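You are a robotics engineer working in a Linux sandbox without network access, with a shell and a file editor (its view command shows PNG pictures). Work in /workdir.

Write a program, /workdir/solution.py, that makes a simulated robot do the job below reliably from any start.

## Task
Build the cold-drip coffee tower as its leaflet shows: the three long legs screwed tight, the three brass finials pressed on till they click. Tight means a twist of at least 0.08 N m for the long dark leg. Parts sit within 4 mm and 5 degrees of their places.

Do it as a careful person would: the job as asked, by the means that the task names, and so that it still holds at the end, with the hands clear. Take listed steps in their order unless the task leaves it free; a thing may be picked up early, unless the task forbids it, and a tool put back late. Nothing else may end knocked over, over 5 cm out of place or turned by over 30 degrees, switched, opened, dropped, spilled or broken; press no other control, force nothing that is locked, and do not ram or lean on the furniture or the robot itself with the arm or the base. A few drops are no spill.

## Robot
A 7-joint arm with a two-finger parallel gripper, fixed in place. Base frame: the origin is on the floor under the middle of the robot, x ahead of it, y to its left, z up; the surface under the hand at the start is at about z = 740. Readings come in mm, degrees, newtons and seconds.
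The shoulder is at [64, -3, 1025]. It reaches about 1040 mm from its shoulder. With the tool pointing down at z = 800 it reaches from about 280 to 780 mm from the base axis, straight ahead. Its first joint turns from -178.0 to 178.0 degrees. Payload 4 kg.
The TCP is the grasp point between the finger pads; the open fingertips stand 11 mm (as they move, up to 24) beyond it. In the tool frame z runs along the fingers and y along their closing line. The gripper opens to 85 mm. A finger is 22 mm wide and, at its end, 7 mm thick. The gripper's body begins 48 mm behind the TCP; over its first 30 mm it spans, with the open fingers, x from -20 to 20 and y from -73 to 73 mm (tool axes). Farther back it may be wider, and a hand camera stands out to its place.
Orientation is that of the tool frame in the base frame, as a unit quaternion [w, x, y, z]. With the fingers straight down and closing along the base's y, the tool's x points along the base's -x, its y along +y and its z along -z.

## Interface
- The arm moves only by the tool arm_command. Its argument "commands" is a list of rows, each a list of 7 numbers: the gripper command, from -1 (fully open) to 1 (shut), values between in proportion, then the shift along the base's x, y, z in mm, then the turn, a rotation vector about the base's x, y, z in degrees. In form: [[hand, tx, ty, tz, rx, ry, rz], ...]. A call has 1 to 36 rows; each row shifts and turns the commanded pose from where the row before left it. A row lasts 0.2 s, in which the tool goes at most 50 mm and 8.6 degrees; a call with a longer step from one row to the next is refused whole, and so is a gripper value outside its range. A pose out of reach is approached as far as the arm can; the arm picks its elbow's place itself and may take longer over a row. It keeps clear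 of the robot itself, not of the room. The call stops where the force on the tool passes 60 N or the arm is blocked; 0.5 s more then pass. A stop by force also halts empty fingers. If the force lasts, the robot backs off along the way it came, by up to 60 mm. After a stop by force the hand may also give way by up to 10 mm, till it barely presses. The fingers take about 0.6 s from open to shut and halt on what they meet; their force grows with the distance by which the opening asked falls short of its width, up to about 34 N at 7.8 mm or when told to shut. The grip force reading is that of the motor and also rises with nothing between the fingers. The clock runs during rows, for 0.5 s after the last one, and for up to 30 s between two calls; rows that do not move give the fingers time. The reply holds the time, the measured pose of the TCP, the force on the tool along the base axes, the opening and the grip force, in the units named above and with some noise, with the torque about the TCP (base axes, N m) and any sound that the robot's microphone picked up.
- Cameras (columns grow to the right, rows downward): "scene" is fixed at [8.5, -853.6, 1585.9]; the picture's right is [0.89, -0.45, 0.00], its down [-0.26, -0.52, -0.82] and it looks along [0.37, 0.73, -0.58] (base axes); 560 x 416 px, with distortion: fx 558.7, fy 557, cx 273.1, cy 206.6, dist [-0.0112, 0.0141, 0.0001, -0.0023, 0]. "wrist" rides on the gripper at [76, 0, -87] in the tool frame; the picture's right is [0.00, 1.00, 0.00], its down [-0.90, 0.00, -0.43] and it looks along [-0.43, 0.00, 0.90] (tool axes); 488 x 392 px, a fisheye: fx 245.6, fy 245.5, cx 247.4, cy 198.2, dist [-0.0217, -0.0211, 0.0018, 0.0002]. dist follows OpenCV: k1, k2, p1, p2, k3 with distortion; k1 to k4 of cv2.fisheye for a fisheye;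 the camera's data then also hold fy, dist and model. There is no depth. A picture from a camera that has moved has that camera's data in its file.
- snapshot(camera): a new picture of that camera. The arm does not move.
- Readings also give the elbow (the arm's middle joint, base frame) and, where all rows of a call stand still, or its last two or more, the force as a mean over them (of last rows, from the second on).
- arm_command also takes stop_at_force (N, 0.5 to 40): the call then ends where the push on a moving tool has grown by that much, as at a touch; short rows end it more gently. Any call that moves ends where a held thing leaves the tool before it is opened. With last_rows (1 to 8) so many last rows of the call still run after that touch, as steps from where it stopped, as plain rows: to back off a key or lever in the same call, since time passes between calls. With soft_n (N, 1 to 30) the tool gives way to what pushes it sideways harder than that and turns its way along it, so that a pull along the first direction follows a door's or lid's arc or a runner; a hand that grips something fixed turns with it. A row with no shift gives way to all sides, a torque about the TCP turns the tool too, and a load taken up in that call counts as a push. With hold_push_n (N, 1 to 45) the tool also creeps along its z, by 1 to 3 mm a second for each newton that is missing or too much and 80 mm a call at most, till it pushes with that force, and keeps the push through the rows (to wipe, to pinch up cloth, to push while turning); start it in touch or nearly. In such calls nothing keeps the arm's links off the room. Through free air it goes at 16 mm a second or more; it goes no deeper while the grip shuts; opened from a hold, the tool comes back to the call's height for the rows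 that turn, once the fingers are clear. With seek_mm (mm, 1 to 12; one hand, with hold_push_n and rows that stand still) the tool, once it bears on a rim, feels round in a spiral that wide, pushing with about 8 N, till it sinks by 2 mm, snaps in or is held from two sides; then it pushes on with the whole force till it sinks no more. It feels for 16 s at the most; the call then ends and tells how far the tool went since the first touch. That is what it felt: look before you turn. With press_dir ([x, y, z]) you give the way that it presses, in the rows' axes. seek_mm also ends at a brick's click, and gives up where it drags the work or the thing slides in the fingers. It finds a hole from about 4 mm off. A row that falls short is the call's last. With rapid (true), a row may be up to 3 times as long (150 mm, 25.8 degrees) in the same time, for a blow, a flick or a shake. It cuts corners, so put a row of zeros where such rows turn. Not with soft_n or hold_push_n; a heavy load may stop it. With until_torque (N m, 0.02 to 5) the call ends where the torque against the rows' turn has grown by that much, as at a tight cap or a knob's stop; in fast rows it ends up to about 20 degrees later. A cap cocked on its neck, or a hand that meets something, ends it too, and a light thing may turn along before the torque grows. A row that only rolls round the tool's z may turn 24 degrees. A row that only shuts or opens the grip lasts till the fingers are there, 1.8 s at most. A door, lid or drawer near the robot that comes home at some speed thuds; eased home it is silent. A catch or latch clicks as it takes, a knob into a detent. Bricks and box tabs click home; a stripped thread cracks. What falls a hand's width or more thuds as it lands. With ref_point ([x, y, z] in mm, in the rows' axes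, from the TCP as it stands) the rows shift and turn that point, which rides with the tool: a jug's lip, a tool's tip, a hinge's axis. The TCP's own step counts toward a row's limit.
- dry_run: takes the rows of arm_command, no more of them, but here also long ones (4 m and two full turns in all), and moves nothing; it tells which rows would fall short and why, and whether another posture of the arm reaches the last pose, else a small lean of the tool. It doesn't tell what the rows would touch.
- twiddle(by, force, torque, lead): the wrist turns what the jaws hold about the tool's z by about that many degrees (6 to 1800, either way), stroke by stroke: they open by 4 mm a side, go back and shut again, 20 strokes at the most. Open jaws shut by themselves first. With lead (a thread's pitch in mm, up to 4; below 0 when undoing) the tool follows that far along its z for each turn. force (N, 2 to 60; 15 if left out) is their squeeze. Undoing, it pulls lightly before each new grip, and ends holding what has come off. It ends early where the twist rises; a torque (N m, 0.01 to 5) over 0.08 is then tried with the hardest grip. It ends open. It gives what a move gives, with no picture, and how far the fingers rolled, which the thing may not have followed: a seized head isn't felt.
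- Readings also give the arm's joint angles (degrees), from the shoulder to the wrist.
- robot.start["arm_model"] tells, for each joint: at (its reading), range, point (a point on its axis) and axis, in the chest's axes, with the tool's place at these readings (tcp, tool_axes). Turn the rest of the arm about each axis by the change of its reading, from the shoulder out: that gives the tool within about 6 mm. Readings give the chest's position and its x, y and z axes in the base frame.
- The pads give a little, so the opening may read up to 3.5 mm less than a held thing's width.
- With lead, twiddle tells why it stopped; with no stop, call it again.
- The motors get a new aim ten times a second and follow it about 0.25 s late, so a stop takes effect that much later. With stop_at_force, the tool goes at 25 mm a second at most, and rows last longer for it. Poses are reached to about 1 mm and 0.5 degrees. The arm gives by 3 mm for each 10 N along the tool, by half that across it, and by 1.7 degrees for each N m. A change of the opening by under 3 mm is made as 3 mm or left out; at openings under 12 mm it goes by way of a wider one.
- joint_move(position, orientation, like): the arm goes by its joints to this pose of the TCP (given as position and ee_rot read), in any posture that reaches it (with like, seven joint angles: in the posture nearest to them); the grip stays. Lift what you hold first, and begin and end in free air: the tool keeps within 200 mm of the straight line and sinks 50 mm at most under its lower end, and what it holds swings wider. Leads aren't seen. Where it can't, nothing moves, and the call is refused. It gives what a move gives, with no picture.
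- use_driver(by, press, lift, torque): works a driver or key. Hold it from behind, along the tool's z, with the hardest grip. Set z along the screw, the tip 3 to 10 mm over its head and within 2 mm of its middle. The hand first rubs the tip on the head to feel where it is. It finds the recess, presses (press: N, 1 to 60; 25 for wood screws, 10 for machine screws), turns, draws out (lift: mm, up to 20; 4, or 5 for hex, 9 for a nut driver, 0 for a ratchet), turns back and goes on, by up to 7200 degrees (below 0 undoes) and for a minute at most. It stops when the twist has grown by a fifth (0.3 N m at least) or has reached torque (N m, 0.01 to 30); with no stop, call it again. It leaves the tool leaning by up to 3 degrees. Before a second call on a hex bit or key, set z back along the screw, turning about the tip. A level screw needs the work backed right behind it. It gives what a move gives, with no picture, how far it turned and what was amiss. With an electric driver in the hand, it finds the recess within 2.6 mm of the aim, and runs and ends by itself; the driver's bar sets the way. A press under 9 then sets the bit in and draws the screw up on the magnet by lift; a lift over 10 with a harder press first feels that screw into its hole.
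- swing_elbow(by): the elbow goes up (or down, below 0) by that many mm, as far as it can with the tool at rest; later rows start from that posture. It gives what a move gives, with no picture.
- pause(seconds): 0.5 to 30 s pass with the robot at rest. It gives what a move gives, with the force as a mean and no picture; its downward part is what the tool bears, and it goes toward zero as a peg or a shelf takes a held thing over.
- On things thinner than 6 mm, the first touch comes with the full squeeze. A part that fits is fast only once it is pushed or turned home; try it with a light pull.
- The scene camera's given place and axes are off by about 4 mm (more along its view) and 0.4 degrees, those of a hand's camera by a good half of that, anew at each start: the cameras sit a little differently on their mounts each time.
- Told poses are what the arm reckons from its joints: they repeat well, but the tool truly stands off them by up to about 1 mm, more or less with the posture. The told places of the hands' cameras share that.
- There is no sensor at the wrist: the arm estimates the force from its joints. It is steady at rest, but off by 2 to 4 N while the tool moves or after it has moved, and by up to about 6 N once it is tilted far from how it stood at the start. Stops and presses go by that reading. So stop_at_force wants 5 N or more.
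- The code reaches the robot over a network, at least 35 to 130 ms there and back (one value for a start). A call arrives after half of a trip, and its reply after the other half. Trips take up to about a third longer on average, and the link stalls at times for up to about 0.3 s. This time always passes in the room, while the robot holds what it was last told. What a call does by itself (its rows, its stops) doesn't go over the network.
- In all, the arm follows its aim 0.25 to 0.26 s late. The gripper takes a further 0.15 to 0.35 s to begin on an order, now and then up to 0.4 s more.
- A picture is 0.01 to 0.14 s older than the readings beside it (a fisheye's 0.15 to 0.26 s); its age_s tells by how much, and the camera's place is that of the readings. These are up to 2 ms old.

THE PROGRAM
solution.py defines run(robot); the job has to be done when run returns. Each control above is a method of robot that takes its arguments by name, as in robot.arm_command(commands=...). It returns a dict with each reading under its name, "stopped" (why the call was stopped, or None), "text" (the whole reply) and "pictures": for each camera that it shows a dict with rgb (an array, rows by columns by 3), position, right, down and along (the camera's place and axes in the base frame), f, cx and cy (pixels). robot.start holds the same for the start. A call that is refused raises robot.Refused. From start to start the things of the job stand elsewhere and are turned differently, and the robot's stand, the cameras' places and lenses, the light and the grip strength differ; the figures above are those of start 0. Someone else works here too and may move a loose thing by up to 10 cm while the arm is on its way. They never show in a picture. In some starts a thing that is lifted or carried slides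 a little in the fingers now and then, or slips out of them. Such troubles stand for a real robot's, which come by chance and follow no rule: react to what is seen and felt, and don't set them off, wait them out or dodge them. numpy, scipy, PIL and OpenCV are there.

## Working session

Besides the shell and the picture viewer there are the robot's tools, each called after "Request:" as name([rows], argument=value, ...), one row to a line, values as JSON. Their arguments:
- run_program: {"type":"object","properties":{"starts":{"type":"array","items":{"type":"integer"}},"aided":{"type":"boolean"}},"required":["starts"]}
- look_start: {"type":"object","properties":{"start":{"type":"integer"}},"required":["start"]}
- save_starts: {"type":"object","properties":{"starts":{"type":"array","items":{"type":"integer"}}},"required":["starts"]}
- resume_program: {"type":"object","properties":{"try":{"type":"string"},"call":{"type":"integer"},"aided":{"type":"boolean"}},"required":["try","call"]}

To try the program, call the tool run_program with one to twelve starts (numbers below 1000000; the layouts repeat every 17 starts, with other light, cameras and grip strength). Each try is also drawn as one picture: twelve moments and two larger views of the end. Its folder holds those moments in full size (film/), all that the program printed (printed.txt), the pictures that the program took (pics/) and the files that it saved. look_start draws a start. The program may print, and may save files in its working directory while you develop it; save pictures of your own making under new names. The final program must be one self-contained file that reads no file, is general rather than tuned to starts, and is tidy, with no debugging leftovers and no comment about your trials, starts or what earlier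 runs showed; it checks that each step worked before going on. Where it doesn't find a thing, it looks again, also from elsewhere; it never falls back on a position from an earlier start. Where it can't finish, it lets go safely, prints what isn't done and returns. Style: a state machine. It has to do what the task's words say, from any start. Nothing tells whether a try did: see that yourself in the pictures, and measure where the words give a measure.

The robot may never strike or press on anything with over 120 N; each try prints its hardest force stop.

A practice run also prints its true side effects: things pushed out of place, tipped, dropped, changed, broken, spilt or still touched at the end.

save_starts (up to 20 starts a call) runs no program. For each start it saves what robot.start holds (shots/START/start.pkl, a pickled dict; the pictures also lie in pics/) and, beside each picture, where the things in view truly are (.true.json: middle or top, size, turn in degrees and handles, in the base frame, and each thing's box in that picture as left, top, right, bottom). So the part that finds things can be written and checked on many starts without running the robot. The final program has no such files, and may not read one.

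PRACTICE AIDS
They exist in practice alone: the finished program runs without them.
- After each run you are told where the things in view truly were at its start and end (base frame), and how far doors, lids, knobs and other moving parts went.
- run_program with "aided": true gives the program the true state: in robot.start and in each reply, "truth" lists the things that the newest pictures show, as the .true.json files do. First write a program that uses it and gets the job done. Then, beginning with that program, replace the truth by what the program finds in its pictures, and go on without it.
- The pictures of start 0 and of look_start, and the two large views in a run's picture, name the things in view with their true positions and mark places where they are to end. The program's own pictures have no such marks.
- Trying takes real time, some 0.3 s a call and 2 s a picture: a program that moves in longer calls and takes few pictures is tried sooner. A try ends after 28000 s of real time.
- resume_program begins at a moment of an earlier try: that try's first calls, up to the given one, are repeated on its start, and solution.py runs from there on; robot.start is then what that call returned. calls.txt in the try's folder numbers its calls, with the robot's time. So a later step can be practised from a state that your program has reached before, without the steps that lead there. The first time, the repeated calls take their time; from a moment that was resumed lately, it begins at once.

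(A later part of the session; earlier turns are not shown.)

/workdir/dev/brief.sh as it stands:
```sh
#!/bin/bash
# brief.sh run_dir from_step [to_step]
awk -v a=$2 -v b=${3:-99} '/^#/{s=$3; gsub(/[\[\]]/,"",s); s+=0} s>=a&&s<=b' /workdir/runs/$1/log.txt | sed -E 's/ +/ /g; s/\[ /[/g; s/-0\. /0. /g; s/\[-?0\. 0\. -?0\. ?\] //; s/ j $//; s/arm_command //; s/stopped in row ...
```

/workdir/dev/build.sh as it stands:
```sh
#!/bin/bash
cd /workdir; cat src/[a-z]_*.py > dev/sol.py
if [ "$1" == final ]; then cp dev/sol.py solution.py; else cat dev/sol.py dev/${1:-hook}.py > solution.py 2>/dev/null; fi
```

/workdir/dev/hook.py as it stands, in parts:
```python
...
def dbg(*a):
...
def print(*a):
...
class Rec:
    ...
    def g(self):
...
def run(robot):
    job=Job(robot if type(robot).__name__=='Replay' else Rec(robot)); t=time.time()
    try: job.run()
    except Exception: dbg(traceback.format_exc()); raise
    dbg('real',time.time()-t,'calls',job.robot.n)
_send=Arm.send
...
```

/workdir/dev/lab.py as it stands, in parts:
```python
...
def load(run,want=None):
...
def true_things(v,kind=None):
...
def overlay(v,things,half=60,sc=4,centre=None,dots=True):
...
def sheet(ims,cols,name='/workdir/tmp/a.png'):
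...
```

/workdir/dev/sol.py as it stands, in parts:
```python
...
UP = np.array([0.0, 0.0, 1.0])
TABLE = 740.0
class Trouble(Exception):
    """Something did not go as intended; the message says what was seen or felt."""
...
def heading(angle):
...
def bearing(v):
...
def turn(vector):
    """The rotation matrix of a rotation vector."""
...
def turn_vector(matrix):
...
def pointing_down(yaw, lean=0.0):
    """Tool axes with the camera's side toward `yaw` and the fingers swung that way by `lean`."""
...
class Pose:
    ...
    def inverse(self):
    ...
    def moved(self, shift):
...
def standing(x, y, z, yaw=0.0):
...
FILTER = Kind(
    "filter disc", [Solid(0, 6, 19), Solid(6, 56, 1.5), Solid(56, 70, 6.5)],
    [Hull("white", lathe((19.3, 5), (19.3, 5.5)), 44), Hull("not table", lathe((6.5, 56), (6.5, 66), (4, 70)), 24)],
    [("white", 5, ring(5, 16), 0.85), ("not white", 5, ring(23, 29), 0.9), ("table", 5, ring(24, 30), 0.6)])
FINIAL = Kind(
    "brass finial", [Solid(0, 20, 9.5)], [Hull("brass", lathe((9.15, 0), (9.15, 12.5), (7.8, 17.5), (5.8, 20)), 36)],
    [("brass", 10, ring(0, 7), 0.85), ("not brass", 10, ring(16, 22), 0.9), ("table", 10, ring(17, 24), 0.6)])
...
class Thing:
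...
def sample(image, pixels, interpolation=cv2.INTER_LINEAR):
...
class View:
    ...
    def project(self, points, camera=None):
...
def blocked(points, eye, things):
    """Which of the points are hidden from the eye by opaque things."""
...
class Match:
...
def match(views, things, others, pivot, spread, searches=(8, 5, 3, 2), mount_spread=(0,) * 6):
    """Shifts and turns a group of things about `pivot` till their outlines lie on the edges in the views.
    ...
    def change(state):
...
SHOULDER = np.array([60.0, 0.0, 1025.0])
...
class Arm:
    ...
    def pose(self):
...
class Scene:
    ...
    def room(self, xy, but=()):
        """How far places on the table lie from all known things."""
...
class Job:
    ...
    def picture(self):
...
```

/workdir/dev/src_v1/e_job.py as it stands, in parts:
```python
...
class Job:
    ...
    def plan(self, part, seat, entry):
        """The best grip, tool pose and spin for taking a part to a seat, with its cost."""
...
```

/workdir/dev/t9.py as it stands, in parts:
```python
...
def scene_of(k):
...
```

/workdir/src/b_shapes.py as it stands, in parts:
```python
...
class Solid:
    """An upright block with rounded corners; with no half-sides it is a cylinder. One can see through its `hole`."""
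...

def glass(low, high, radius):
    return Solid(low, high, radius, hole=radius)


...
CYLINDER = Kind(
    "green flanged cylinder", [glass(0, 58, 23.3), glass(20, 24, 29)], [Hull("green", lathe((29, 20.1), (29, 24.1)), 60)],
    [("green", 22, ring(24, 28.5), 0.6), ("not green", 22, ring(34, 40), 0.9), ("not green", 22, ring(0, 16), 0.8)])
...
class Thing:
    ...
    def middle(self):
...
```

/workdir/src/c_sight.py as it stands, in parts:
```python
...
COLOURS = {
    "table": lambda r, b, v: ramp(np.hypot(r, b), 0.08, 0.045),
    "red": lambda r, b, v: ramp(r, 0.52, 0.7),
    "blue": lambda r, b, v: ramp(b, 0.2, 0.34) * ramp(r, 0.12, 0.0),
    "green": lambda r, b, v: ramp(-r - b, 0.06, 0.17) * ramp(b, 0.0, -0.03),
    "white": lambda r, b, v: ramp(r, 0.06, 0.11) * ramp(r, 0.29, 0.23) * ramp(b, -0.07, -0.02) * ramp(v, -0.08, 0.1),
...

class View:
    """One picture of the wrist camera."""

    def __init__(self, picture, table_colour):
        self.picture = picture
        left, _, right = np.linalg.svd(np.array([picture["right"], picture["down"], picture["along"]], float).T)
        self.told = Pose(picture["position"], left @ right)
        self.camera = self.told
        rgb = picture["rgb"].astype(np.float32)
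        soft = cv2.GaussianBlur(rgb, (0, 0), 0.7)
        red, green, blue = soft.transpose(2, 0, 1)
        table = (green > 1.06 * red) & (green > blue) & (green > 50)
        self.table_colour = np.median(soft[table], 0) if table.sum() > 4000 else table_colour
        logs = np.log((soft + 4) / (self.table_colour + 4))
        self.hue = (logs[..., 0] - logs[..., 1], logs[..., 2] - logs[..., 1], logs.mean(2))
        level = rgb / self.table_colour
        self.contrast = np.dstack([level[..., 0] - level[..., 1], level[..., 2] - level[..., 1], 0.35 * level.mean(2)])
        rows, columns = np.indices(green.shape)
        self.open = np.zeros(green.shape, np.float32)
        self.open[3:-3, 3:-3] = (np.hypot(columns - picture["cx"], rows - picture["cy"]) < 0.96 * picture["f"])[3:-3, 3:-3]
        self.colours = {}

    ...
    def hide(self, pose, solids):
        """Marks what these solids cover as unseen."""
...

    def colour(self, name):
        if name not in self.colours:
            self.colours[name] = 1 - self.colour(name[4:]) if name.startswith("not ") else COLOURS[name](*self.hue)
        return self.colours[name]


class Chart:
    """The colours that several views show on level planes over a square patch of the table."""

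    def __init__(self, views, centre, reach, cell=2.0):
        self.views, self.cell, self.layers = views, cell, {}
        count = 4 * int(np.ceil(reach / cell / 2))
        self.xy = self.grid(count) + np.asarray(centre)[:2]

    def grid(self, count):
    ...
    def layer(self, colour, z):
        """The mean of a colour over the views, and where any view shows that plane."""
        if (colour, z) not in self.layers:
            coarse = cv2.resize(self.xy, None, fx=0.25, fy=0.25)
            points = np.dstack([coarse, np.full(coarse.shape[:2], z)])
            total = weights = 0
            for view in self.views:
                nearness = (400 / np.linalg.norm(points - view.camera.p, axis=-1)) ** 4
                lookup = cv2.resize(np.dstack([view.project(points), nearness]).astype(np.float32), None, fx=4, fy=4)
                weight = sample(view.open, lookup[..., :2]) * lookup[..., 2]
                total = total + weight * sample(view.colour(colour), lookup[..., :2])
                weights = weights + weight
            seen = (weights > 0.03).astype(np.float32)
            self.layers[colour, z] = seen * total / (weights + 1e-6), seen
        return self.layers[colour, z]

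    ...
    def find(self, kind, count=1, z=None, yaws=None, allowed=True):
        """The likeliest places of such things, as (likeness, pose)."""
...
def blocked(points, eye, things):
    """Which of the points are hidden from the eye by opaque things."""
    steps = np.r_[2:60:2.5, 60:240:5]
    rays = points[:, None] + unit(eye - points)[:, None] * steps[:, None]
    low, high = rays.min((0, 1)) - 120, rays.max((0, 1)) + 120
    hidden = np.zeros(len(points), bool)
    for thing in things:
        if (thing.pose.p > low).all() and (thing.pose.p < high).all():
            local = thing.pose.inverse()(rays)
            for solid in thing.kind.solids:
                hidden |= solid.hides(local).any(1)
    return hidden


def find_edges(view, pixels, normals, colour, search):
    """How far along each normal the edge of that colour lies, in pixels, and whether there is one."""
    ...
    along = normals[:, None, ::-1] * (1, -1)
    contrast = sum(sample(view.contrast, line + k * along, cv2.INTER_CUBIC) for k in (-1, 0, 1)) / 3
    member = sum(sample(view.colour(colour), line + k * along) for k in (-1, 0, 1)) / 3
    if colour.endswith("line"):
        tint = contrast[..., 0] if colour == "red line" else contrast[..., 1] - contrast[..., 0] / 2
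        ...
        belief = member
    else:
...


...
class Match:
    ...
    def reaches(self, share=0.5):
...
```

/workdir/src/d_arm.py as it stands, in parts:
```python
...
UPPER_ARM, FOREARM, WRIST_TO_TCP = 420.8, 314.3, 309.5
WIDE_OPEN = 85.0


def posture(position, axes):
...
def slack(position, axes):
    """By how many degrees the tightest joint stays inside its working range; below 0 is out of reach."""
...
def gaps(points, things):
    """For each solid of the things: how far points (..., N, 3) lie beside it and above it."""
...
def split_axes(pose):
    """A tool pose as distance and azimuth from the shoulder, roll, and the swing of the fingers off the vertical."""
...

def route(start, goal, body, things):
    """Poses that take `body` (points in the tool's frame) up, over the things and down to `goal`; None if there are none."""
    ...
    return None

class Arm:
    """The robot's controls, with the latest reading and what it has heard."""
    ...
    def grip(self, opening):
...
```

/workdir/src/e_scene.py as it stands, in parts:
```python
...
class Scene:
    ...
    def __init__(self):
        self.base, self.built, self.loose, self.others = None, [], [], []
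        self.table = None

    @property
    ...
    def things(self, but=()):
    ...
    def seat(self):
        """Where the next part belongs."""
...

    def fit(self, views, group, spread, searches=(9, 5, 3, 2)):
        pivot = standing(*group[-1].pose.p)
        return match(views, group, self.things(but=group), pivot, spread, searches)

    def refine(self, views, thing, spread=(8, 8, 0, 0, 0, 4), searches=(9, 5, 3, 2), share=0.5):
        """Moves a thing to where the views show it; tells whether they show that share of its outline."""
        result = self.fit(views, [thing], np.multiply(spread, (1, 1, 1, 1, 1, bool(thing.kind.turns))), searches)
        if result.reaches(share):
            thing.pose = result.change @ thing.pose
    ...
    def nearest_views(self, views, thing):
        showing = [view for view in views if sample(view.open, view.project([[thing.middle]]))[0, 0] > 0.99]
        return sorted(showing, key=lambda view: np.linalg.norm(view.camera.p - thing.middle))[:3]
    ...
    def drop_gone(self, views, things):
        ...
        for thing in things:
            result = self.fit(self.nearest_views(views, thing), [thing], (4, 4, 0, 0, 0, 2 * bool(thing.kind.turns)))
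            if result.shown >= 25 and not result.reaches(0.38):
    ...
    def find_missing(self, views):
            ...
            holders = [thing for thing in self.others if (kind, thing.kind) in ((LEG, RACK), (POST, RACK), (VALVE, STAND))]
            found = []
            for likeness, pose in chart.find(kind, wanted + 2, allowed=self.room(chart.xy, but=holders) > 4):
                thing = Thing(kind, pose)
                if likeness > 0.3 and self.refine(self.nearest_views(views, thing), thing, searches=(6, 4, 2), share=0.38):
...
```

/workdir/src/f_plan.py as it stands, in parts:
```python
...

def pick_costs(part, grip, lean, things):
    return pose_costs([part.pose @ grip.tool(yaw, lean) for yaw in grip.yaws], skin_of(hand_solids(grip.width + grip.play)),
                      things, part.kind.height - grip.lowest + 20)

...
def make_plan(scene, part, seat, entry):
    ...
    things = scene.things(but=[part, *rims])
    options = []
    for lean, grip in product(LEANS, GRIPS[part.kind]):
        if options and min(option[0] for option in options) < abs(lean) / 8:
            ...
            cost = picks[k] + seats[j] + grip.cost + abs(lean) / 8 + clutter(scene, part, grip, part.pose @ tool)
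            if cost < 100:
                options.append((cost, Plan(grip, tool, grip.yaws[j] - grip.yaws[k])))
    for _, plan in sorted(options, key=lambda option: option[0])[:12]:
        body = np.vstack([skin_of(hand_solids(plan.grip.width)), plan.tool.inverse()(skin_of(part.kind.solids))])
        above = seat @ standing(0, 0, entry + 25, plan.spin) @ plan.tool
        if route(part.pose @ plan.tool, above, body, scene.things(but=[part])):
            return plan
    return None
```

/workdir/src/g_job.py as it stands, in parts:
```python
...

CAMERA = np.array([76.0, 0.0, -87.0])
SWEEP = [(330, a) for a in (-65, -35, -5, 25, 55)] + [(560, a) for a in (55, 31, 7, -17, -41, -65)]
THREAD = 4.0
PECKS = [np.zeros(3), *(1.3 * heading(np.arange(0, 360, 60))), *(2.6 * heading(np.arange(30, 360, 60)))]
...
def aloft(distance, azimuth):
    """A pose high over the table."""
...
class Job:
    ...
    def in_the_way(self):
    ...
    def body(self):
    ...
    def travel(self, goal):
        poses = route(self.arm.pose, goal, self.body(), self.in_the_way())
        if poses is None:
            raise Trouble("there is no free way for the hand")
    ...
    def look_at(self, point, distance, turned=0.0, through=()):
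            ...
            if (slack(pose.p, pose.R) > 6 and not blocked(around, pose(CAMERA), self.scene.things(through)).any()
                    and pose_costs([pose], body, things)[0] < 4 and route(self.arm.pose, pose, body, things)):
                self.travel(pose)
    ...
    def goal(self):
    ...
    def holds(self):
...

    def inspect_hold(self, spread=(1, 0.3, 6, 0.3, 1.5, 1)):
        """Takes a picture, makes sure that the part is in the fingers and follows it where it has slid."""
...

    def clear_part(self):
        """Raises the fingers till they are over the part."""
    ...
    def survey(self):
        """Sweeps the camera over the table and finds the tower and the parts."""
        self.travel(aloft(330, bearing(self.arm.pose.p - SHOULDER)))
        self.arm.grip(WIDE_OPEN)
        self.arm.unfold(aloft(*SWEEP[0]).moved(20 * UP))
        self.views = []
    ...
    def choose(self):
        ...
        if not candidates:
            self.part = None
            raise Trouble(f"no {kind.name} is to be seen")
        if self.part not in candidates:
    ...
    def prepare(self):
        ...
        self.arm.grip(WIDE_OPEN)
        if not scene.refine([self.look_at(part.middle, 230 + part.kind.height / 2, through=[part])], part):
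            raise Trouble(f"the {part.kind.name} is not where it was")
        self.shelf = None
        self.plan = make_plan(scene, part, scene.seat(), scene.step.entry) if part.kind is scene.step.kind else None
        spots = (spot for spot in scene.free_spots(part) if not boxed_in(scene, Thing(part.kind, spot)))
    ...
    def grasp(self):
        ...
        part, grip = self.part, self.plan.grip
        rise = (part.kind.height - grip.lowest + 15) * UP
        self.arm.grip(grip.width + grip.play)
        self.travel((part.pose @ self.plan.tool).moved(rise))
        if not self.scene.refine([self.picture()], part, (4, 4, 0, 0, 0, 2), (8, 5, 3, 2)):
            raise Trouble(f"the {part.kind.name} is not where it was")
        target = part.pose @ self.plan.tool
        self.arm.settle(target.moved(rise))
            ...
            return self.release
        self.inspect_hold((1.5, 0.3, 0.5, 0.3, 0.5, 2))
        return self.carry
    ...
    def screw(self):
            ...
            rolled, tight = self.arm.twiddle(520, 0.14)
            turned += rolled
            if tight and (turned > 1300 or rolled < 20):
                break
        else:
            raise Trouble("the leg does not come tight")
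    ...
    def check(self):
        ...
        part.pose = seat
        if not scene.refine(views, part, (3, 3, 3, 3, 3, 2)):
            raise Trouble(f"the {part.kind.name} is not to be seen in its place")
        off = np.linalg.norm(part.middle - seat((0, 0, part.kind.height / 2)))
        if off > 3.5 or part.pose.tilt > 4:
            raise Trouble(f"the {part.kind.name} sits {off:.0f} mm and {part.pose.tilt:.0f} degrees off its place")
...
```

```bash
cd /workdir; W=200 dev/brief.sh 016_start9 3 3 | head -16; W=200 dev/brief.sh 016_start8 4 4 | head -24;  W=200 dev/brief.sh 016_start8 12 12 | head -24; W=200 dev/brief.sh 016_start3 0 0 | sed -n '10,40p' | grep -v '^ #'
```

```text
#326 t=856 [3] prepare red banded beaker [586.3 241.5 985.9]
 match red banded b 1 v 1 [0.9 -0.5 0. ] 56/60 -> [735.8 346.3 740. ]
 plan none
 plan grip (0, 0, 64) yaw 30 lean 15 spin 60 0.9s
#330 t=863 [3] grasp red banded beaker [716.9 338.6 942.1]
 match red banded b 1 v 1 [0. -0.3 0. ] 58/60 -> [735.8 346. 740. ]
 match red banded b 1 v 1 [0. 0.1 0.3] [-0.1 0.1 0. ] 42/42 -> [736.1 345.9 739.7]
#353 t=894 [3] carry red banded beaker [733.8 344.7 813.2] j [26 64 -3 44 2 57 2]
 match red banded b 1 v 1 [-0.2 0.3 0. ] 43/43 -> [440.1 268.9 765.4]
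#357 t=904 [3] seat red banded beaker [439.9 266.7 839. ] j [9 35 -25 108 1 33 60]
 #360 {'stop_at_force': 7.0} [439.5, 266.8, 813.4] F [-0.2, 1.4, 1.2] o 57.2 ["row 7: touch 
#360 t=909 [3] release red banded beaker [439.5 266.8 813.4]
#363 t=912 [3] prepare red banded beaker [438.9 266.8 846.2]
 match red banded b 1 v 1 [0.1 -0.5 0. ] 54/60 -> [439.7 268.6 739.8]
 plan grip (0, 0, 64) yaw 30 lean -8 spin -330 4.2s
#368 t=920 [3] grasp red banded beaker [451.8 278.2 941.4]
#270 t=763 [4] prepare red funnel lid [567. -169.7 920.7]
 match red funnel l 1 v 1 [-0.5 -0.7 0. ] 72/72 -> [616.2 -525.2 740. ]
 plan grip (0, 0, 12) yaw -45 lean 15 spin -255 2.0s
#274 t=773 [4] grasp red funnel lid [600.3 -509.6 881.8]
 match red funnel l 1 v 1 [-0.4 0.3 0. ] 72/72 -> [615.8 -524.9 740. ]
 match red funnel l 1 v 1 [0.1 -0.1 -0.2] [0. -0.2 0. ] 56/56 -> [616.1 -524.5 740.2]
#295 t=797 [4] carry red funnel lid [614.8 -523.3 769.1] j [-40 68 12 44 -12 54 3]
 #296 {} [614.4, -524.1, 790.1] F [0.5, -1.6, -0.4] o 52.4 ['row 7: the held thing left the tool 
>> trouble with part 5: the arm was stopped on its way: row 7: the held thing left the tool; the commanded pose is now the measured one
#296 t=799 [4] recover red funnel lid [614.4 -524.1 790.1]
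#299 t=803 [4] search red funnel lid [614.3 -524.4 840.4]
 loose 14 missing [] ['rack', 'stand', 'leaflet']
#309 t=818 [4] prepare red funnel lid [552.9 -526.4 965. ]
 match red funnel l 1 v 1 [0. 0.1 0. ] 72/72 -> [616. -524.4 740. ]
 plan grip (0, 0, 12) yaw -45 lean 15 spin -255 2.2s
#313 t=825 [4] grasp red funnel lid [599.5 -508.4 883.1]
 match red funnel l 1 v 1 [-0.6 0.3 0. ] 72/72 -> [615.4 -524.1 740. ]
 match red funnel l 1 v 1 [0.4 -0.3 -0.2] [0. -0.1 0. ] 53/55 -> [616. -524.1 740.3]
#322 t=838 [4] carry red funnel lid [614. -522.6 769.4] j [-41 68 6 44 -7 54 2]
 match red funnel l 1 v 1 [-0.1 0.6 -0.3] [-0.1 -0.8 0. ] 55/55 -> [580. -163.4 862.6]
 match red banded b 5 v 1 [0.2 -0.2 0. ] 249/261 -> [580.5 -163.1 763. ]
#327 t=850 [4] seat red funnel lid [577.7 -163.8 891.5] j [-32 34 -13 94 -3 41 39]
 #329 {'stop_at_force': 7.0} [578.2, -163.6, 861.3] F [0.2, -0.8, 0.9] o 56.4 ["row 13: touch 
#329 t=854 [4] release red funnel lid [578.2 -163.6 861.3]
#642 t=1369 [12] prepare brass finial [569. -170.5 1062.1]
 match brass finial 1 v 1 [0.7 -0.3 0. ] 28/36 -> [506.6 -109. 740. ]
 plan grip (0, 0, 9) yaw 135 lean -15 spin -15 3.9s
#646 t=1376 [12] grasp brass finial [490.8 -105.2 946.3]
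 match brass finial 1 v 1 [0.5 -0.1 0. ] 11/36 -> [507.1 -109.1 740. ]
>> trouble with part 13: the brass finial is not where it was
#651 t=1392 [12] recover brass finial [502.7 -104.8 801. ]
#654 t=1396 [12] search brass finial [502.8 -105.4 851.6]
 loose 6 missing [] ['rack', 'stand', 'leaflet']
#665 t=1423 [12] prepare brass finial [514.9 -72.6 972.9]
 match brass finial 1 v 1 [0.5 -0.2 0. ] 15/36 -> [507.1 -109.2 740. ]
>> trouble with part 13: the brass finial is not where it was
#669 t=1432 [12] recover brass finial [492.6 -105.5 946.4]
#672 t=1436 [12] search brass finial [492.1 -105.8 996.5]
 loose 6 missing [] ['rack', 'stand', 'leaflet']
#682 t=1454 [12] survey brass finial [515.2 -72.8 973.5]
 match walnut plate 10 v 11 [0.5 0.6 0. ] [0. 0. -0.3] 2568/3384 -> [581.5 -162.7 971. ]
 match rack 1 v 3 [4.5 1.6 0. ] [0. 0. 2.7] 161/228 -> [487.6 -347. 740. ]
 match stand 1 v 3 [-0.7 0.2 0. ] [0. 0. -1.3] 138/167 -> [310.5 -220.4 740. ]
 match leaflet 1 v 0 [0. 0. 0.] 0/0 -> [1063.1 -16.5 740. ]
 loose 6 missing [] ['rack', 'stand', 'leaflet']
#718 t=1497 [12] prepare brass finial [297.6 -507.9 1130.4]
 match brass finial 1 v 1 [-0.2 0.4 0. ] 19/36 -> [506.4 -108.6 740. ]
 plan grip (0, 0, 9) yaw 135 lean -15 spin -15 3.6s
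 match leaflet 1 v 1 [0. 0. 0.] 0/0 -> [796.5 497.2 740. ]
 loose 18 missing [] ['rack', 'stand', 'leaflet']
#56 t=106 [0] prepare brass finial [576.7 304. 918.4]
 match brass finial 1 v 1 [-0.4 0.4 0. ] 27/36 -> [693.7 290.4 740. ]
 plan grip (0, 0, 9) yaw 0 lean 0 spin 345 0.6s
#61 t=140 [0] grasp brass finial [673.5 280.9 886.2]
 match brass finial 1 v 1 [0.7 -1.1 0. ] 36/36 -> [694.4 289.3 740. ]
 match brass finial 1 v 1 [-0.6 0. -0.1] 16/16 -> [693.8 289. 740.1]
#79 t=161 [0] carry brass finial [694.4 289. 766.6] j [28 70 13 37 -13 74 -20]
 match brass finial 1 v 1 [0. 0.2 -0.6] [0. 0.1 0. ] 16/16 -> [516.8 -71.5 765.1]
#84 t=174 [0] seat brass finial [517.4 -71.5 791. ] j [0 40 14 103 -15 39 7]
#86 t=177 [0] release brass finial [517. -70.8 766.8]
#89 t=180 [0] prepare brass finial [516.6 -70.6 796.3]
 match brass finial 1 v 1 [-1. 0.4 0. ] 16/36 -> [746.6 344.3 740. ]
>> trouble with part 1: the brass finial is not where it was
#94 t=194 [0] recover brass finial [727.5 333.5 886.7]
#97 t=197 [0] search brass finial [726.9 333.3 936.9]
 loose 18 missing [] ['rack', 'stand', 'leaflet']
#107 t=211 [0] prepare long leg [728. 285.5 967.6]
 match long leg 1 v 1 [-0.4 0. 0. ] 60/62 -> [661.3 142.4 754. ]
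 plan grip (0, 0, 98) yaw 60 lean 0 spin -30 0.6s
#111 t=218 [0] grasp long leg [688. 148.9 1020.5]
 match long leg 1 v 1 [-0.2 0. 0. ] 56/61 -> [661.1 142.4 754. ]
 match long leg 1 v 1 [-0.4 -0.2 0. ] [-0.3 0. 0. ] 43/45 -> [660.8 142.1 754.1]
#136 t=248 [0] carry long leg [660.7 142.5 857.3] j [10 52 -8 61 8 68 42]
 match long leg 1 v 1 [0.1 0.2 -0.5] [0. -0.2 0. ] 39/45 -> [632.4 295.4 800.4]
 match base 1 v 1 [-1. -0.2 0. ] [0. 0. -0.1] 123/147 -> [573.5 295.1 740. ]
#140 t=256 [0] seat long leg [632.9 295.6 903.1] j [26 54 -3 48 2 79 2]
#143 t=262 [0] release long leg [632.3 295.1 870.2]
```

```bash
cd /workdir; W=200 dev/brief.sh 016_start9 3 3 | sed -n 17,28p; cd dev; cat > t12.py <<'EOF'
from lab import *
ims=[]
def show(run,ns,kind,half=40,sc=3):
    V=load(run,lambda n,*a:n in ns)
    for n,v in V.items():
        T=true_things(v,kind); t=min(T,key=lambda t:np.linalg.norm(v.project(t.middle)-(244,196)))
        ims.append(overlay(v,[t],half,sc,dots=False)); ims.append(overlay(v,[t],half,sc))
show('016_start8',range(642,670),FINIAL,20,6)
show('016_start3',range(89,95),FINIAL,20,6)
ims=ims[:2]+ims[2:4]+ims[-6:-2]
show('016_start0',range(475,484),FILTER,60,2)
sheet(ims,6)
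EOF
python3 t12.py
```

```text
 match red banded b 1 v 1 [-0.2 0. 0. ] 53/60 -> [439.4 268.6 739.8]
 match red banded b 1 v 1 [0.2 0.2 -0.1] [0. -0.2 0. ] 29/41 -> [439.3 268.9 739.9]
#393 t=952 [3] carry red banded beaker [440.3 269.6 812.2] j [36 42 2 91 -2 55 -3]
 #395 {} [440.3, 269.1, 991.6] F [-0.8, 0.0, -0.2] o 53.3 ['heard: thud', 'row 7: the held thing left the tool 
>> trouble with part 4: the arm was stopped on its way: row 7: the held thing left the tool; the commanded pose is now the measured one
#395 t=956 [3] recover red banded beaker [440.3 269.1 991.6]
#398 t=959 [3] search red banded beaker [439.7 269.4 1041.7]
 loose 15 missing [] ['rack', 'stand', 'leaflet']
#408 t=978 [3] prepare red banded beaker [427.4 303.6 1001.1]
 match red banded b 1 v 1 [0. 0. 0.] 0/39 -> [822. 323.2 740. ]
>> trouble with part 4: the red banded beaker is not where it was
#412 t=989 [3] recover red banded beaker [771.2 301.9 933.5]
```

View /workdir/tmp/a.png

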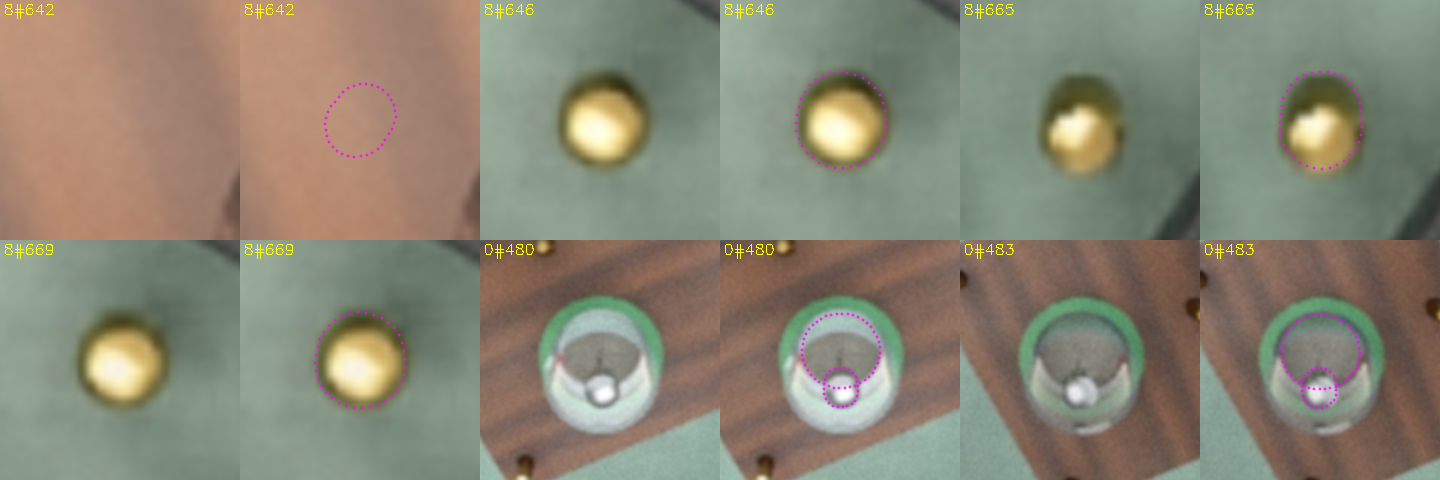

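```bash
cd /workdir/dev; cat > t13.py <<'EOF'
from lab import *
import sol,pickle
D=[]
for run in ('016_start8','016_start3','016_start9','015_start0','015_start1','015_start2','015_start3','015_start5','016_start5','016_start2'):
    V=load(run,lambda n,step,state,part: n%1==0 and state in('prepare','choose','grasp','search','check'))
    c=0
    for n,v in V.items():
        for t in true_things(v,FINIAL):
            if t.pose.p[2]>745: continue
            d=np.linalg.norm(v.camera.p-t.middle); u=v.project([[t.middle]])
            if d<270 and sample(v.open,u)[0,0]>.99 and np.linalg.norm(u[0,0]-(244,196))<130 and c<8 and not blocked(t.middle+14*heading(np.arange(0,360,60)),v.camera.p,[x for x in true_things(v) if x.kind is not FINIAL]).any():
                v.colours={}; v.truth=None; D.append((v,t)); c+=1
pickle.dump(D,open('/workdir/tmp/fin.pkl','wb')); print(len(D))
EOF
python3 t13.py; cat > t14.py <<'EOF'
from lab import *
import pickle
D=pickle.load(open('/workdir/tmp/fin.pkl','rb'))
def test(tag,f):
    R=[]
    for v,t in D:
        level=(v.picture['rgb'].astype(np.float32)+2)/v.table_colour; v.contrast=f(level).astype(np.float32)
        th=Thing(FINIAL,t.pose.moved((1.5,-1,0))); r=match([v],[th],[],standing(*th.pose.p),(8,8,0,0,0,0),(9,5,3,2))
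        R.append((r.met/max(r.shown,1),*((r.change@th.pose).p-t.pose.p)[:2]))
    R=np.array(R); e=np.hypot(R[:,1],R[:,2]); print(tag,'share',np.percentile(R[:,0],[0,10,50]),'err',np.percentile(e,[50,90,100]))
def std(l,k=.35): return np.dstack([l[...,0]-l[...,1],l[...,2]-l[...,1],k*l.mean(2)])
test('lin',std); test('sqrt',lambda l:std(2*np.sqrt(l))); test('log',lambda l:std(np.log(l+.03)))
test('logb',lambda l:std(np.log(l+.03),.1)); test('blue',lambda l:np.dstack([l[...,2]*.5]*3))
test('ratio',lambda l:std(l/l.mean(2,keepdims=True),0))
test('clip',lambda l:std(l/np.maximum(l.max(2,keepdims=True),1)))
EOF
python3 t14.py
```

```text
Traceback (most recent call last):
  File "/workdir/dev/t13.py", line 13, in <module>
    pickle.dump(D,open('/workdir/tmp/fin.pkl','wb')); print(len(D))
    ~~~~~~~~~~~^^^^^^^^^^^^^^^^^^^^^^^^^^^^^^^^^^^^^
AttributeError: Can't get local object 'ring.<locals>.region'
Traceback (most recent call last):
  File "/workdir/dev/t14.py", line 3, in <module>
    D=pickle.load(open('/workdir/tmp/fin.pkl','rb'))
EOFError: Ran out of input
```

```bash
cd /workdir/dev; sed -i 's/D.append((v,t))/D.append((v,t.pose))/' t13.py; sed -i "s/^D=pickle.load(\(.*\))$/D=[(v,Thing(FINIAL,p)) for v,p in pickle.load(\1)]/" t14.py; python3 t13.py; python3 t14.py
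```

```text
28
lin share [0.31 0.33 0.92] err [ 0.94  2.69 12.42]
sqrt share [0.31 0.36 1.  ] err [1.03 1.94 9.34]
log share [0.36 0.41 1.  ] err [1.03 1.93 8.94]
logb share [0.36 0.39 1.  ] err [1.04 1.93 8.69]
blue share [0.14 0.28 1.  ] err [ 0.96  1.88 10.37]
ratio share [0.39 0.42 1.  ] err [1.02 1.91 8.68]
clip share [0.31 0.33 1.  ] err [ 1.07  2.01 12.58]
```

```bash
cd /workdir/dev; cat >> t14.py <<'EOF'
ims=[]
for v,t in D:
    level=(v.picture['rgb'].astype(np.float32)+2)/v.table_colour; v.contrast=std(np.log(level+.03)).astype(np.float32)
    th=Thing(FINIAL,t.pose.moved((1.5,-1,0))); r=match([v],[th],[],standing(*th.pose.p),(8,8,0,0,0,0),(9,5,3,2))
    if r.met<.8*r.shown:
        im=overlay(v,[t],20,5); ims.append(im); print(v.run,v.n,r.met,r.shown)
sheet(ims,7)
EOF
python3 t14.py | tail -n +8
```

```text
016_start8 651 15 36
016_start8 729 14 36
016_start8 790 13 36
016_start8 851 14 36
016_start8 912 15 36
015_start5 390 6 9
```

View /workdir/tmp/a.png

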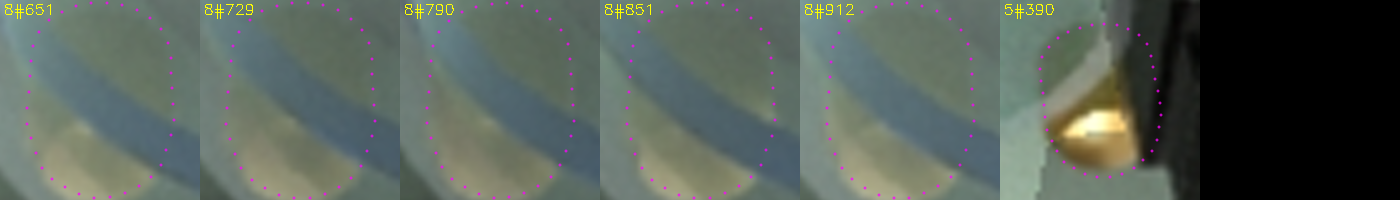

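```bash
cd /workdir/dev; cat > t15.py <<'EOF'
from t9 import *
ims=[]
for k in (0,3,8,9,12,14):
    sc=scene_of(k); L,seen=sc.table.layers['table',TABLE]; room=sc.room(sc.table.xy)
    im=np.dstack([L,L,L])*200; im[room<10]=im[room<10]*.5+(0,0,120); im[seen<.5]=(90,0,0)
    r=np.linalg.norm(sc.table.xy-SHOULDER[:2],axis=-1); im[np.abs(r-800)<2]=(255,255,0)
    ims.append(cv2.resize(im[::-1,::-1].astype(np.uint8),None,fx=1.5,fy=1.5))
sheet(ims,3)
EOF
python3 t15.py
```

```text
(no output)
```

View /workdir/tmp/a.png

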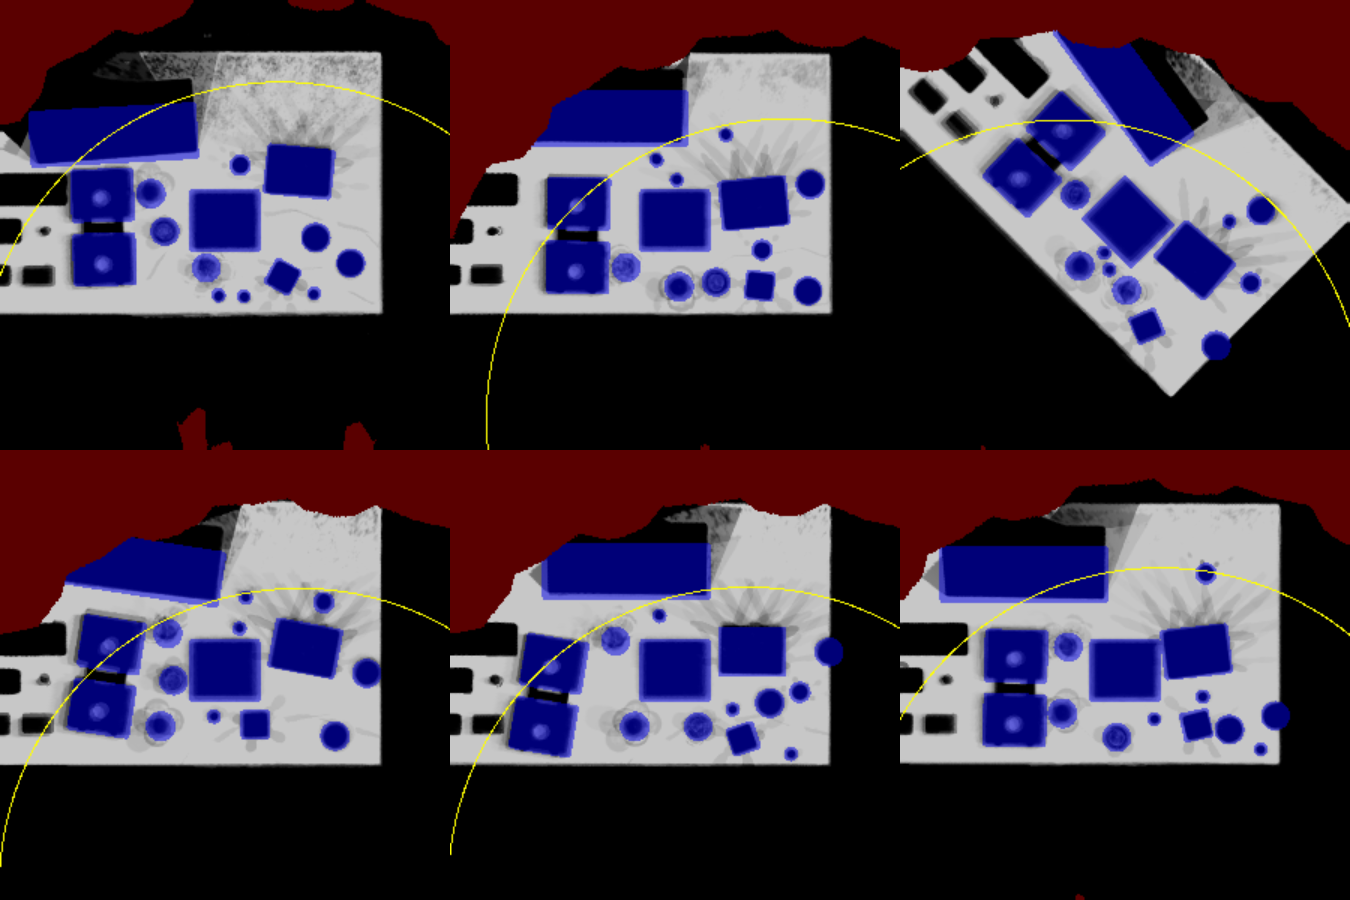

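```bash
cd /workdir; cat > dev/ed.py <<'EOF'
def sub(f,a,b,c=1):
    f='/workdir/src/'+f if '/' not in f else f
    s=open(f).read(); assert s.count(a)>=1,(f,a); open(f,'w').write(s.replace(a,b) if c==0 else s.replace(a,b,c))
def between(f,a,b,new):
    f='/workdir/src/'+f if '/' not in f else f
    s=open(f).read(); i=s.index(a); j=s.index(b,i+1) if b else len(s); open(f,'w').write(s[:i]+new+s[j:])
EOF
cd dev; python3 - <<'EOF'
from ed import *
# sight: memory, brass edges
sub('c_sight.py','''        logs = np.log((soft + 4) / (self.table_colour + 4))
        self.hue = (logs[..., 0] - logs[..., 1], logs[..., 2] - logs[..., 1], logs.mean(2))
        level = rgb / self.table_colour
        self.contrast = np.dstack([level[..., 0] - level[..., 1], level[..., 2] - level[..., 1], 0.35 * level.mean(2)])
''','''        self.hue = opponents(np.log((soft + 4) / (self.table_colour + 4))).astype(np.float16)
''')
sub('c_sight.py','''class View:''','''def opponents(rgb):
    return np.stack([rgb[..., 0] - rgb[..., 1], rgb[..., 2] - rgb[..., 1], rgb.mean(-1)], -1)


class View:''')
between('c_sight.py','    def colour(self, name):','class Chart:','''    def colour(self, name, pixels):
        """How much of that colour there is at the pixels, from 0 to 1."""
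        if name.startswith("not "):
            return 1 - self.colour(name[4:], pixels)
        if name not in self.colours:
            self.colours[name] = np.uint8(255 * COLOURS[name](*self.hue.astype(np.float32).transpose(2, 0, 1)))
        return sample(self.colours[name], pixels) / np.float32(255)

    def shows(self, points):
        return sample(self.open, self.project([points]))[0] > 0.99


''')
sub('c_sight.py','weight * sample(view.colour(colour), lookup[..., :2])','weight * view.colour(colour, lookup[..., :2])')
sub('c_sight.py','''    contrast = sum(sample(view.contrast, line + k * along, cv2.INTER_CUBIC) for k in (-1, 0, 1)) / 3
    member = sum(sample(view.colour(colour), line + k * along) for k in (-1, 0, 1)) / 3
''','''    level = np.mean([sample(view.picture["rgb"], line + k * along, cv2.INTER_CUBIC) for k in (-1, 0, 1)], 0) / view.table_colour
    contrast = opponents(np.log(level + 0.05) if colour == "brass" else level) * (1, 1, 0.35)
    member = np.mean([view.colour(colour, line + k * along) for k in (-1, 0, 1)], 0)
''')
sub('c_sight.py','hidden from the eye by opaque things','hidden from the eye by the things')
sub('e_scene.py','if sample(view.open, view.project([[thing.middle]]))[0, 0] > 0.99]','if view.shows([thing.middle])[0]]')
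sub('b_shapes.py','''def glass(low, high, radius):
    return Solid(low, high, radius, hole=radius)''','''def tube(low, high, radius, wall=2.5):
    return Solid(low, high, radius, hole=radius - wall)''')
sub('b_shapes.py','glass(20, 24, 29)','tube(20, 24, 29, 6)')
sub('b_shapes.py','glass(','tube(',0)
# ghosts
sub('e_scene.py','''        self.table = None
''','''        self.table, self.ghosts = None, []
''')
sub('e_scene.py','''            found = []
            for likeness, pose in chart.find(kind, wanted + 2, allowed=self.room(chart.xy, but=holders) > 4):
''','''            allowed, found = self.room(chart.xy, but=holders) > 4, []
            for ghost in self.ghosts:
                allowed &= (ghost.kind is not kind) | (np.linalg.norm(chart.xy - ghost.pose.p[:2], axis=-1) > 16)
            for likeness, pose in chart.find(kind, wanted + 2, allowed=allowed):
''')
# route
between('d_arm.py','def route(','class Arm:','''def route(start, goal, body, things, floor):
    """Poses that take `body` (points in the tool's frame) over the things to `goal`, `floor` or more over the table.

    None if there are none.
    """
    first, last = split_axes(start), split_axes(goal)
    count = int(max(np.linalg.norm(goal.p - start.p) / 14, abs(last[2] - first[2]) / 5, 3)) + 1
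    index = np.arange(count)
    for inward in (0, 70, 140, 210):
        course = first + np.outer(index / index[-1], last - first)
        course[:, 0] -= inward * np.sin(np.pi * index / index[-1]).clip(0) ** 0.6
        places = SHOULDER * (1, 1, 0) + heading(course[:, 1]) * course[:, :1]
        axes = np.array([turn(UP * c[1]) @ turn(c[3:]) @ pointing_down(c[2]) for c in course])
        points = places[:, None] + body @ axes.transpose(0, 2, 1)
        lowest = points[..., 2].min(1)
        needed = TABLE + 15 - lowest
        for beside, above in gaps(points, things):
            needed = np.maximum(needed, np.where(beside < 12, 14 - above, 0).max(1))
        wished = np.maximum(needed, TABLE + floor - lowest)
        wished = (wished - 20 * np.maximum(np.abs(index[:, None] - index) - 2, 0)).max(1)
        wished = np.max([wished, start.p[2] - 20 * index, goal.p[2] - 20 * index[::-1]], 0)
        levels = wished[:, None] - np.arange(0, 300, 5)
        possible = (slack(places[:, None] + levels[..., None] * UP, axes[:, None]) > 0) & (levels >= needed[:, None])
        if possible.any(1).all():
            return [Pose(place + z * UP, R) for place, z, R in zip(places, levels[index, possible.argmax(1)], axes)] + [goal]
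    return None


''')
sub('d_arm.py','WIDE_OPEN = 85.0\n','WIDE_OPEN = 85.0\nCARRYING, EMPTY_HANDED = 35.0, 135.0\n')
sub('f_plan.py','scene.things(but=[part])):\n            return plan','scene.things(but=[part]), CARRYING):\n            return plan')
sub('g_job.py','self.body(), self.in_the_way())\n        if poses','self.body(), self.in_the_way(), CARRYING if self.hold else EMPTY_HANDED)\n        if poses')
sub('g_job.py','route(self.arm.pose, pose, body, things)):','route(self.arm.pose, pose, body, things, EMPTY_HANDED)):')
# plan: view at hover
sub('g_job.py','CAMERA = np.array([76.0, 0.0, -87.0])\n','')
sub('d_arm.py','WIDE_OPEN = 85.0\n','CAMERA = np.array([76.0, 0.0, -87.0])\nWIDE_OPEN = 85.0\n')
sub('f_plan.py','''            if cost < 100:
''','''            if cost < 100:
                cost += 3 * blocked(part.middle[None], (part.pose @ tool)(CAMERA) + hover(part, grip), nearby)[0]
''')
sub('f_plan.py','''    options = []
''','''    nearby = [thing for thing in things if np.linalg.norm((thing.pose.p - part.pose.p)[:2]) < 180]
    options = []
''')
sub('f_plan.py','''def pick_costs(''','''def hover(part, grip):
    """The way from the grip up to where the fingers are over the part."""
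    return (part.kind.height - grip.lowest + 15) * UP


def pick_costs(''')
sub('f_plan.py','things, part.kind.height - grip.lowest + 20)','things, hover(part, grip)[2] + 5)')
sub('g_job.py','''        rise = (part.kind.height - grip.lowest + 15) * UP
''','''        rise = hover(part, grip)
''')
sub('g_job.py','''        if not self.scene.refine([self.picture()], part, (4, 4, 0, 0, 0, 2), (8, 5, 3, 2)):
            raise Trouble(f"the {part.kind.name} is not where it was")
''','''        result = self.scene.fit([self.picture()], [part], (4, 4, 0, 0, 0, 2), (8, 5, 3, 2))
        if result.reaches():
            part.pose = result.change @ part.pose
        elif result.shown >= 20:
            raise Trouble(f"the {part.kind.name} is not where it was")
''')
between('e_scene.py','    def fit(','    def refine(','''    def fit(self, views, group, spread, searches=(9, 5, 3, 2)):
        spread = np.multiply(spread, (1, 1, 1, 1, 1, len(group) > 1 or bool(group[0].kind.turns)))
        return match(views, group, self.things(but=group), standing(*group[-1].pose.p), spread, searches)

''')
sub('e_scene.py','np.multiply(spread, (1, 1, 1, 1, 1, bool(thing.kind.turns))), searches)\n        if result.reaches(share)','spread, searches)\n        if result.reaches(share)')
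sub('e_scene.py','(4, 4, 0, 0, 0, 2 * bool(thing.kind.turns))','(4, 4, 0, 0, 0, 2)')
# in-hand
between('g_job.py','    def inspect_hold(','    def clear_part(','''    def inspect_hold(self, spread=(1, 0, 6, 0, 3, 1), noticed=(1.2, 9, 2, 9, 2.5, 1)):
        """Takes a picture, makes sure that the part is in the fingers and follows it where it has noticeably slid."""
        view, tool, part = self.picture(), self.arm.pose, self.part
        if not self.holds():
            raise Trouble(f"the {part.kind.name} has slipped out of the fingers")
        part.pose = tool @ self.hold
        spread = np.multiply(spread, (1, 1, 1, 1, 1, bool(part.kind.turns)))
        pivot = Pose(part.pose(self.plan.grip.middle), tool.R)
        for searches in ((4, 3, 2, 2), (18, 12, 7, 4, 2, 2)):
            result = match([view], [part], self.in_the_way(), pivot, spread, searches)
            if result.reaches(0.65):
                slide = pivot.inverse() @ result.change @ pivot
                spread = spread * (np.abs([*slide.p, *turn_vector(slide.R)]) > noticed)
                if spread.any():
                    part.pose = match([view], [part], self.in_the_way(), pivot, spread, searches).change @ part.pose
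                    self.hold = tool.inverse() @ part.pose
                break
        view.hide(part.pose, part.kind.solids)
        return view

''')
sub('g_job.py','self.inspect_hold((1.5, 0.3, 0.5, 0.3, 0.5, 2))','self.inspect_hold((1.5, 0.3, 0, 0, 0, 2), noticed=0)')
sub('g_job.py','''        self.travel(aloft(330, bearing(self.arm.pose.p - SHOULDER)))
        self.arm.grip(WIDE_OPEN)
        self.arm.unfold''','''        if self.scene.base:
            self.travel(aloft(330, bearing(self.arm.pose.p - SHOULDER)))
        self.arm.grip(WIDE_OPEN)
        self.arm.unfold''')
sub('g_job.py','''            turned += rolled
''','''            turned += rolled
            if self.arm.opening < 10:
                raise Trouble("the leg is not between the fingers")
''')
sub('g_job.py','''        if not scene.refine(views, part, (3, 3, 3, 3, 3, 2)):''','''        if not scene.refine(views, part, (2, 2, 2, 2, 2, 2), (5, 3, 2, 2), share=0.38):''')
sub('g_job.py','''        off = np.linalg.norm(part.middle - seat((0, 0, part.kind.height / 2)))
''','''        off = np.linalg.norm((part.middle - seat((0, 0, part.kind.height / 2))) * (1, 1, 0.8))
''')
sub('g_job.py','''through=[part])], part):
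''','''through=[part])], part):
            scene.loose.remove(part)
            scene.ghosts.append(part)
''')
sub('g_job.py','''            self.part = None
            raise Trouble(f"no''','''            self.part, scene.ghosts = None, []
            raise Trouble(f"no''')
EOF
cd ..; dev/build.sh; cd dev; sed -i 's/v.colours={}; //' t13.py; cat > t12.py <<'EOF'
from t9 import *
import resource
# filter check, finial looks
for run,ns in (('016_start0',range(475,484)),('016_start2',None),('016_start3',None),('016_start8',None)):
    V=list(load(run,lambda n,step,state,part: step==7 and state=='check').values())[:2]
    T=true_things(V[-1]); f=[t for t in T if t.kind is FILTER][0]; o=[t for t in T if t.kind is CYLINDER]
    r=match(V,[f],o,standing(*f.pose.p),(2,2,2,2,2,0),(5,3,2,2)); g=Thing(FILTER,r.change@f.pose); print(run,r.met,r.shown,g.middle-f.middle,g.pose.tilt)
D=pickle.load(open('/workdir/tmp/fin.pkl','rb')) if 0 else []
EOF
python3 t12.py; export OMP_NUM_THREADS=1; /usr/bin/time -f %MkB python3 t8.py 0 1 13 16 2>&1 & python3 t9.py 3 9 8; wait
```

```text
016_start0 51 92 [-0.04 -0.61  0.9 ] 0.5062489078395824
016_start2 52 74 [-1.12  0.75  1.64] 0.5000046433359874
016_start3 51 92 [-1.19  0.28  1.06] 0.15060973275538767
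016_start8 34 68 [-0.09 -1.25  4.34] 1.4831814080602315
bash: line 293: /usr/bin/time: No such file or directory
3: 3:-8 4:-15 5:15 [12 NONE] [13 NONE] 14:15 16:8 17:15 75s
9: 0:8 [3 relay 15] 3:-8 4:-8 5:22 6:-8 7:15 8:8 [12 NONE] 13:-8 14:15 17:15 74s
8: 3:-8 4:15 5:8 12:-15 17:8 51s
```

```bash
cd /workdir/dev; python3 - <<'EOF'
from ed import *
sub('g_job.py','(2, 2, 2, 2, 2, 2), (5, 3, 2, 2)','(2, 2, 0.5, 2, 2, 2), (5, 3, 2, 2)')
sub('/workdir/dev/hook.py',"dbg('real',time.time()-t,'calls',job.robot.n)","import resource; dbg('real',time.time()-t,'calls',job.robot.n,'MB',resource.getrusage(resource.RUSAGE_SELF).ru_maxrss//1000)")
EOF
cd ..; dev/build.sh; cd dev; python3 t8.py 1 13 16
```

```text
1 rack[  77. -199.]2 stan[ -70. -176.]81 leaf[230. 222.]0 20s
13 rack[  55. -196.]5 stan[-141. -144.]76 leaf[240. 208.]3 20s
16 rack[ 102. -223.]177 stan[ -80. -267.]64 leaf[255. 414.]-6 !red lid 1/1 e7 !blue lid 1/1 e8 !beaker 1/1 e10 !cylinder 1/1 e7 !filter 1/1 e8 !finial 3/3 e10 !valve 1/1 e6 !leg 3/3 e8 !post 3/3 e10 !plate 2/2 e11 20s
```

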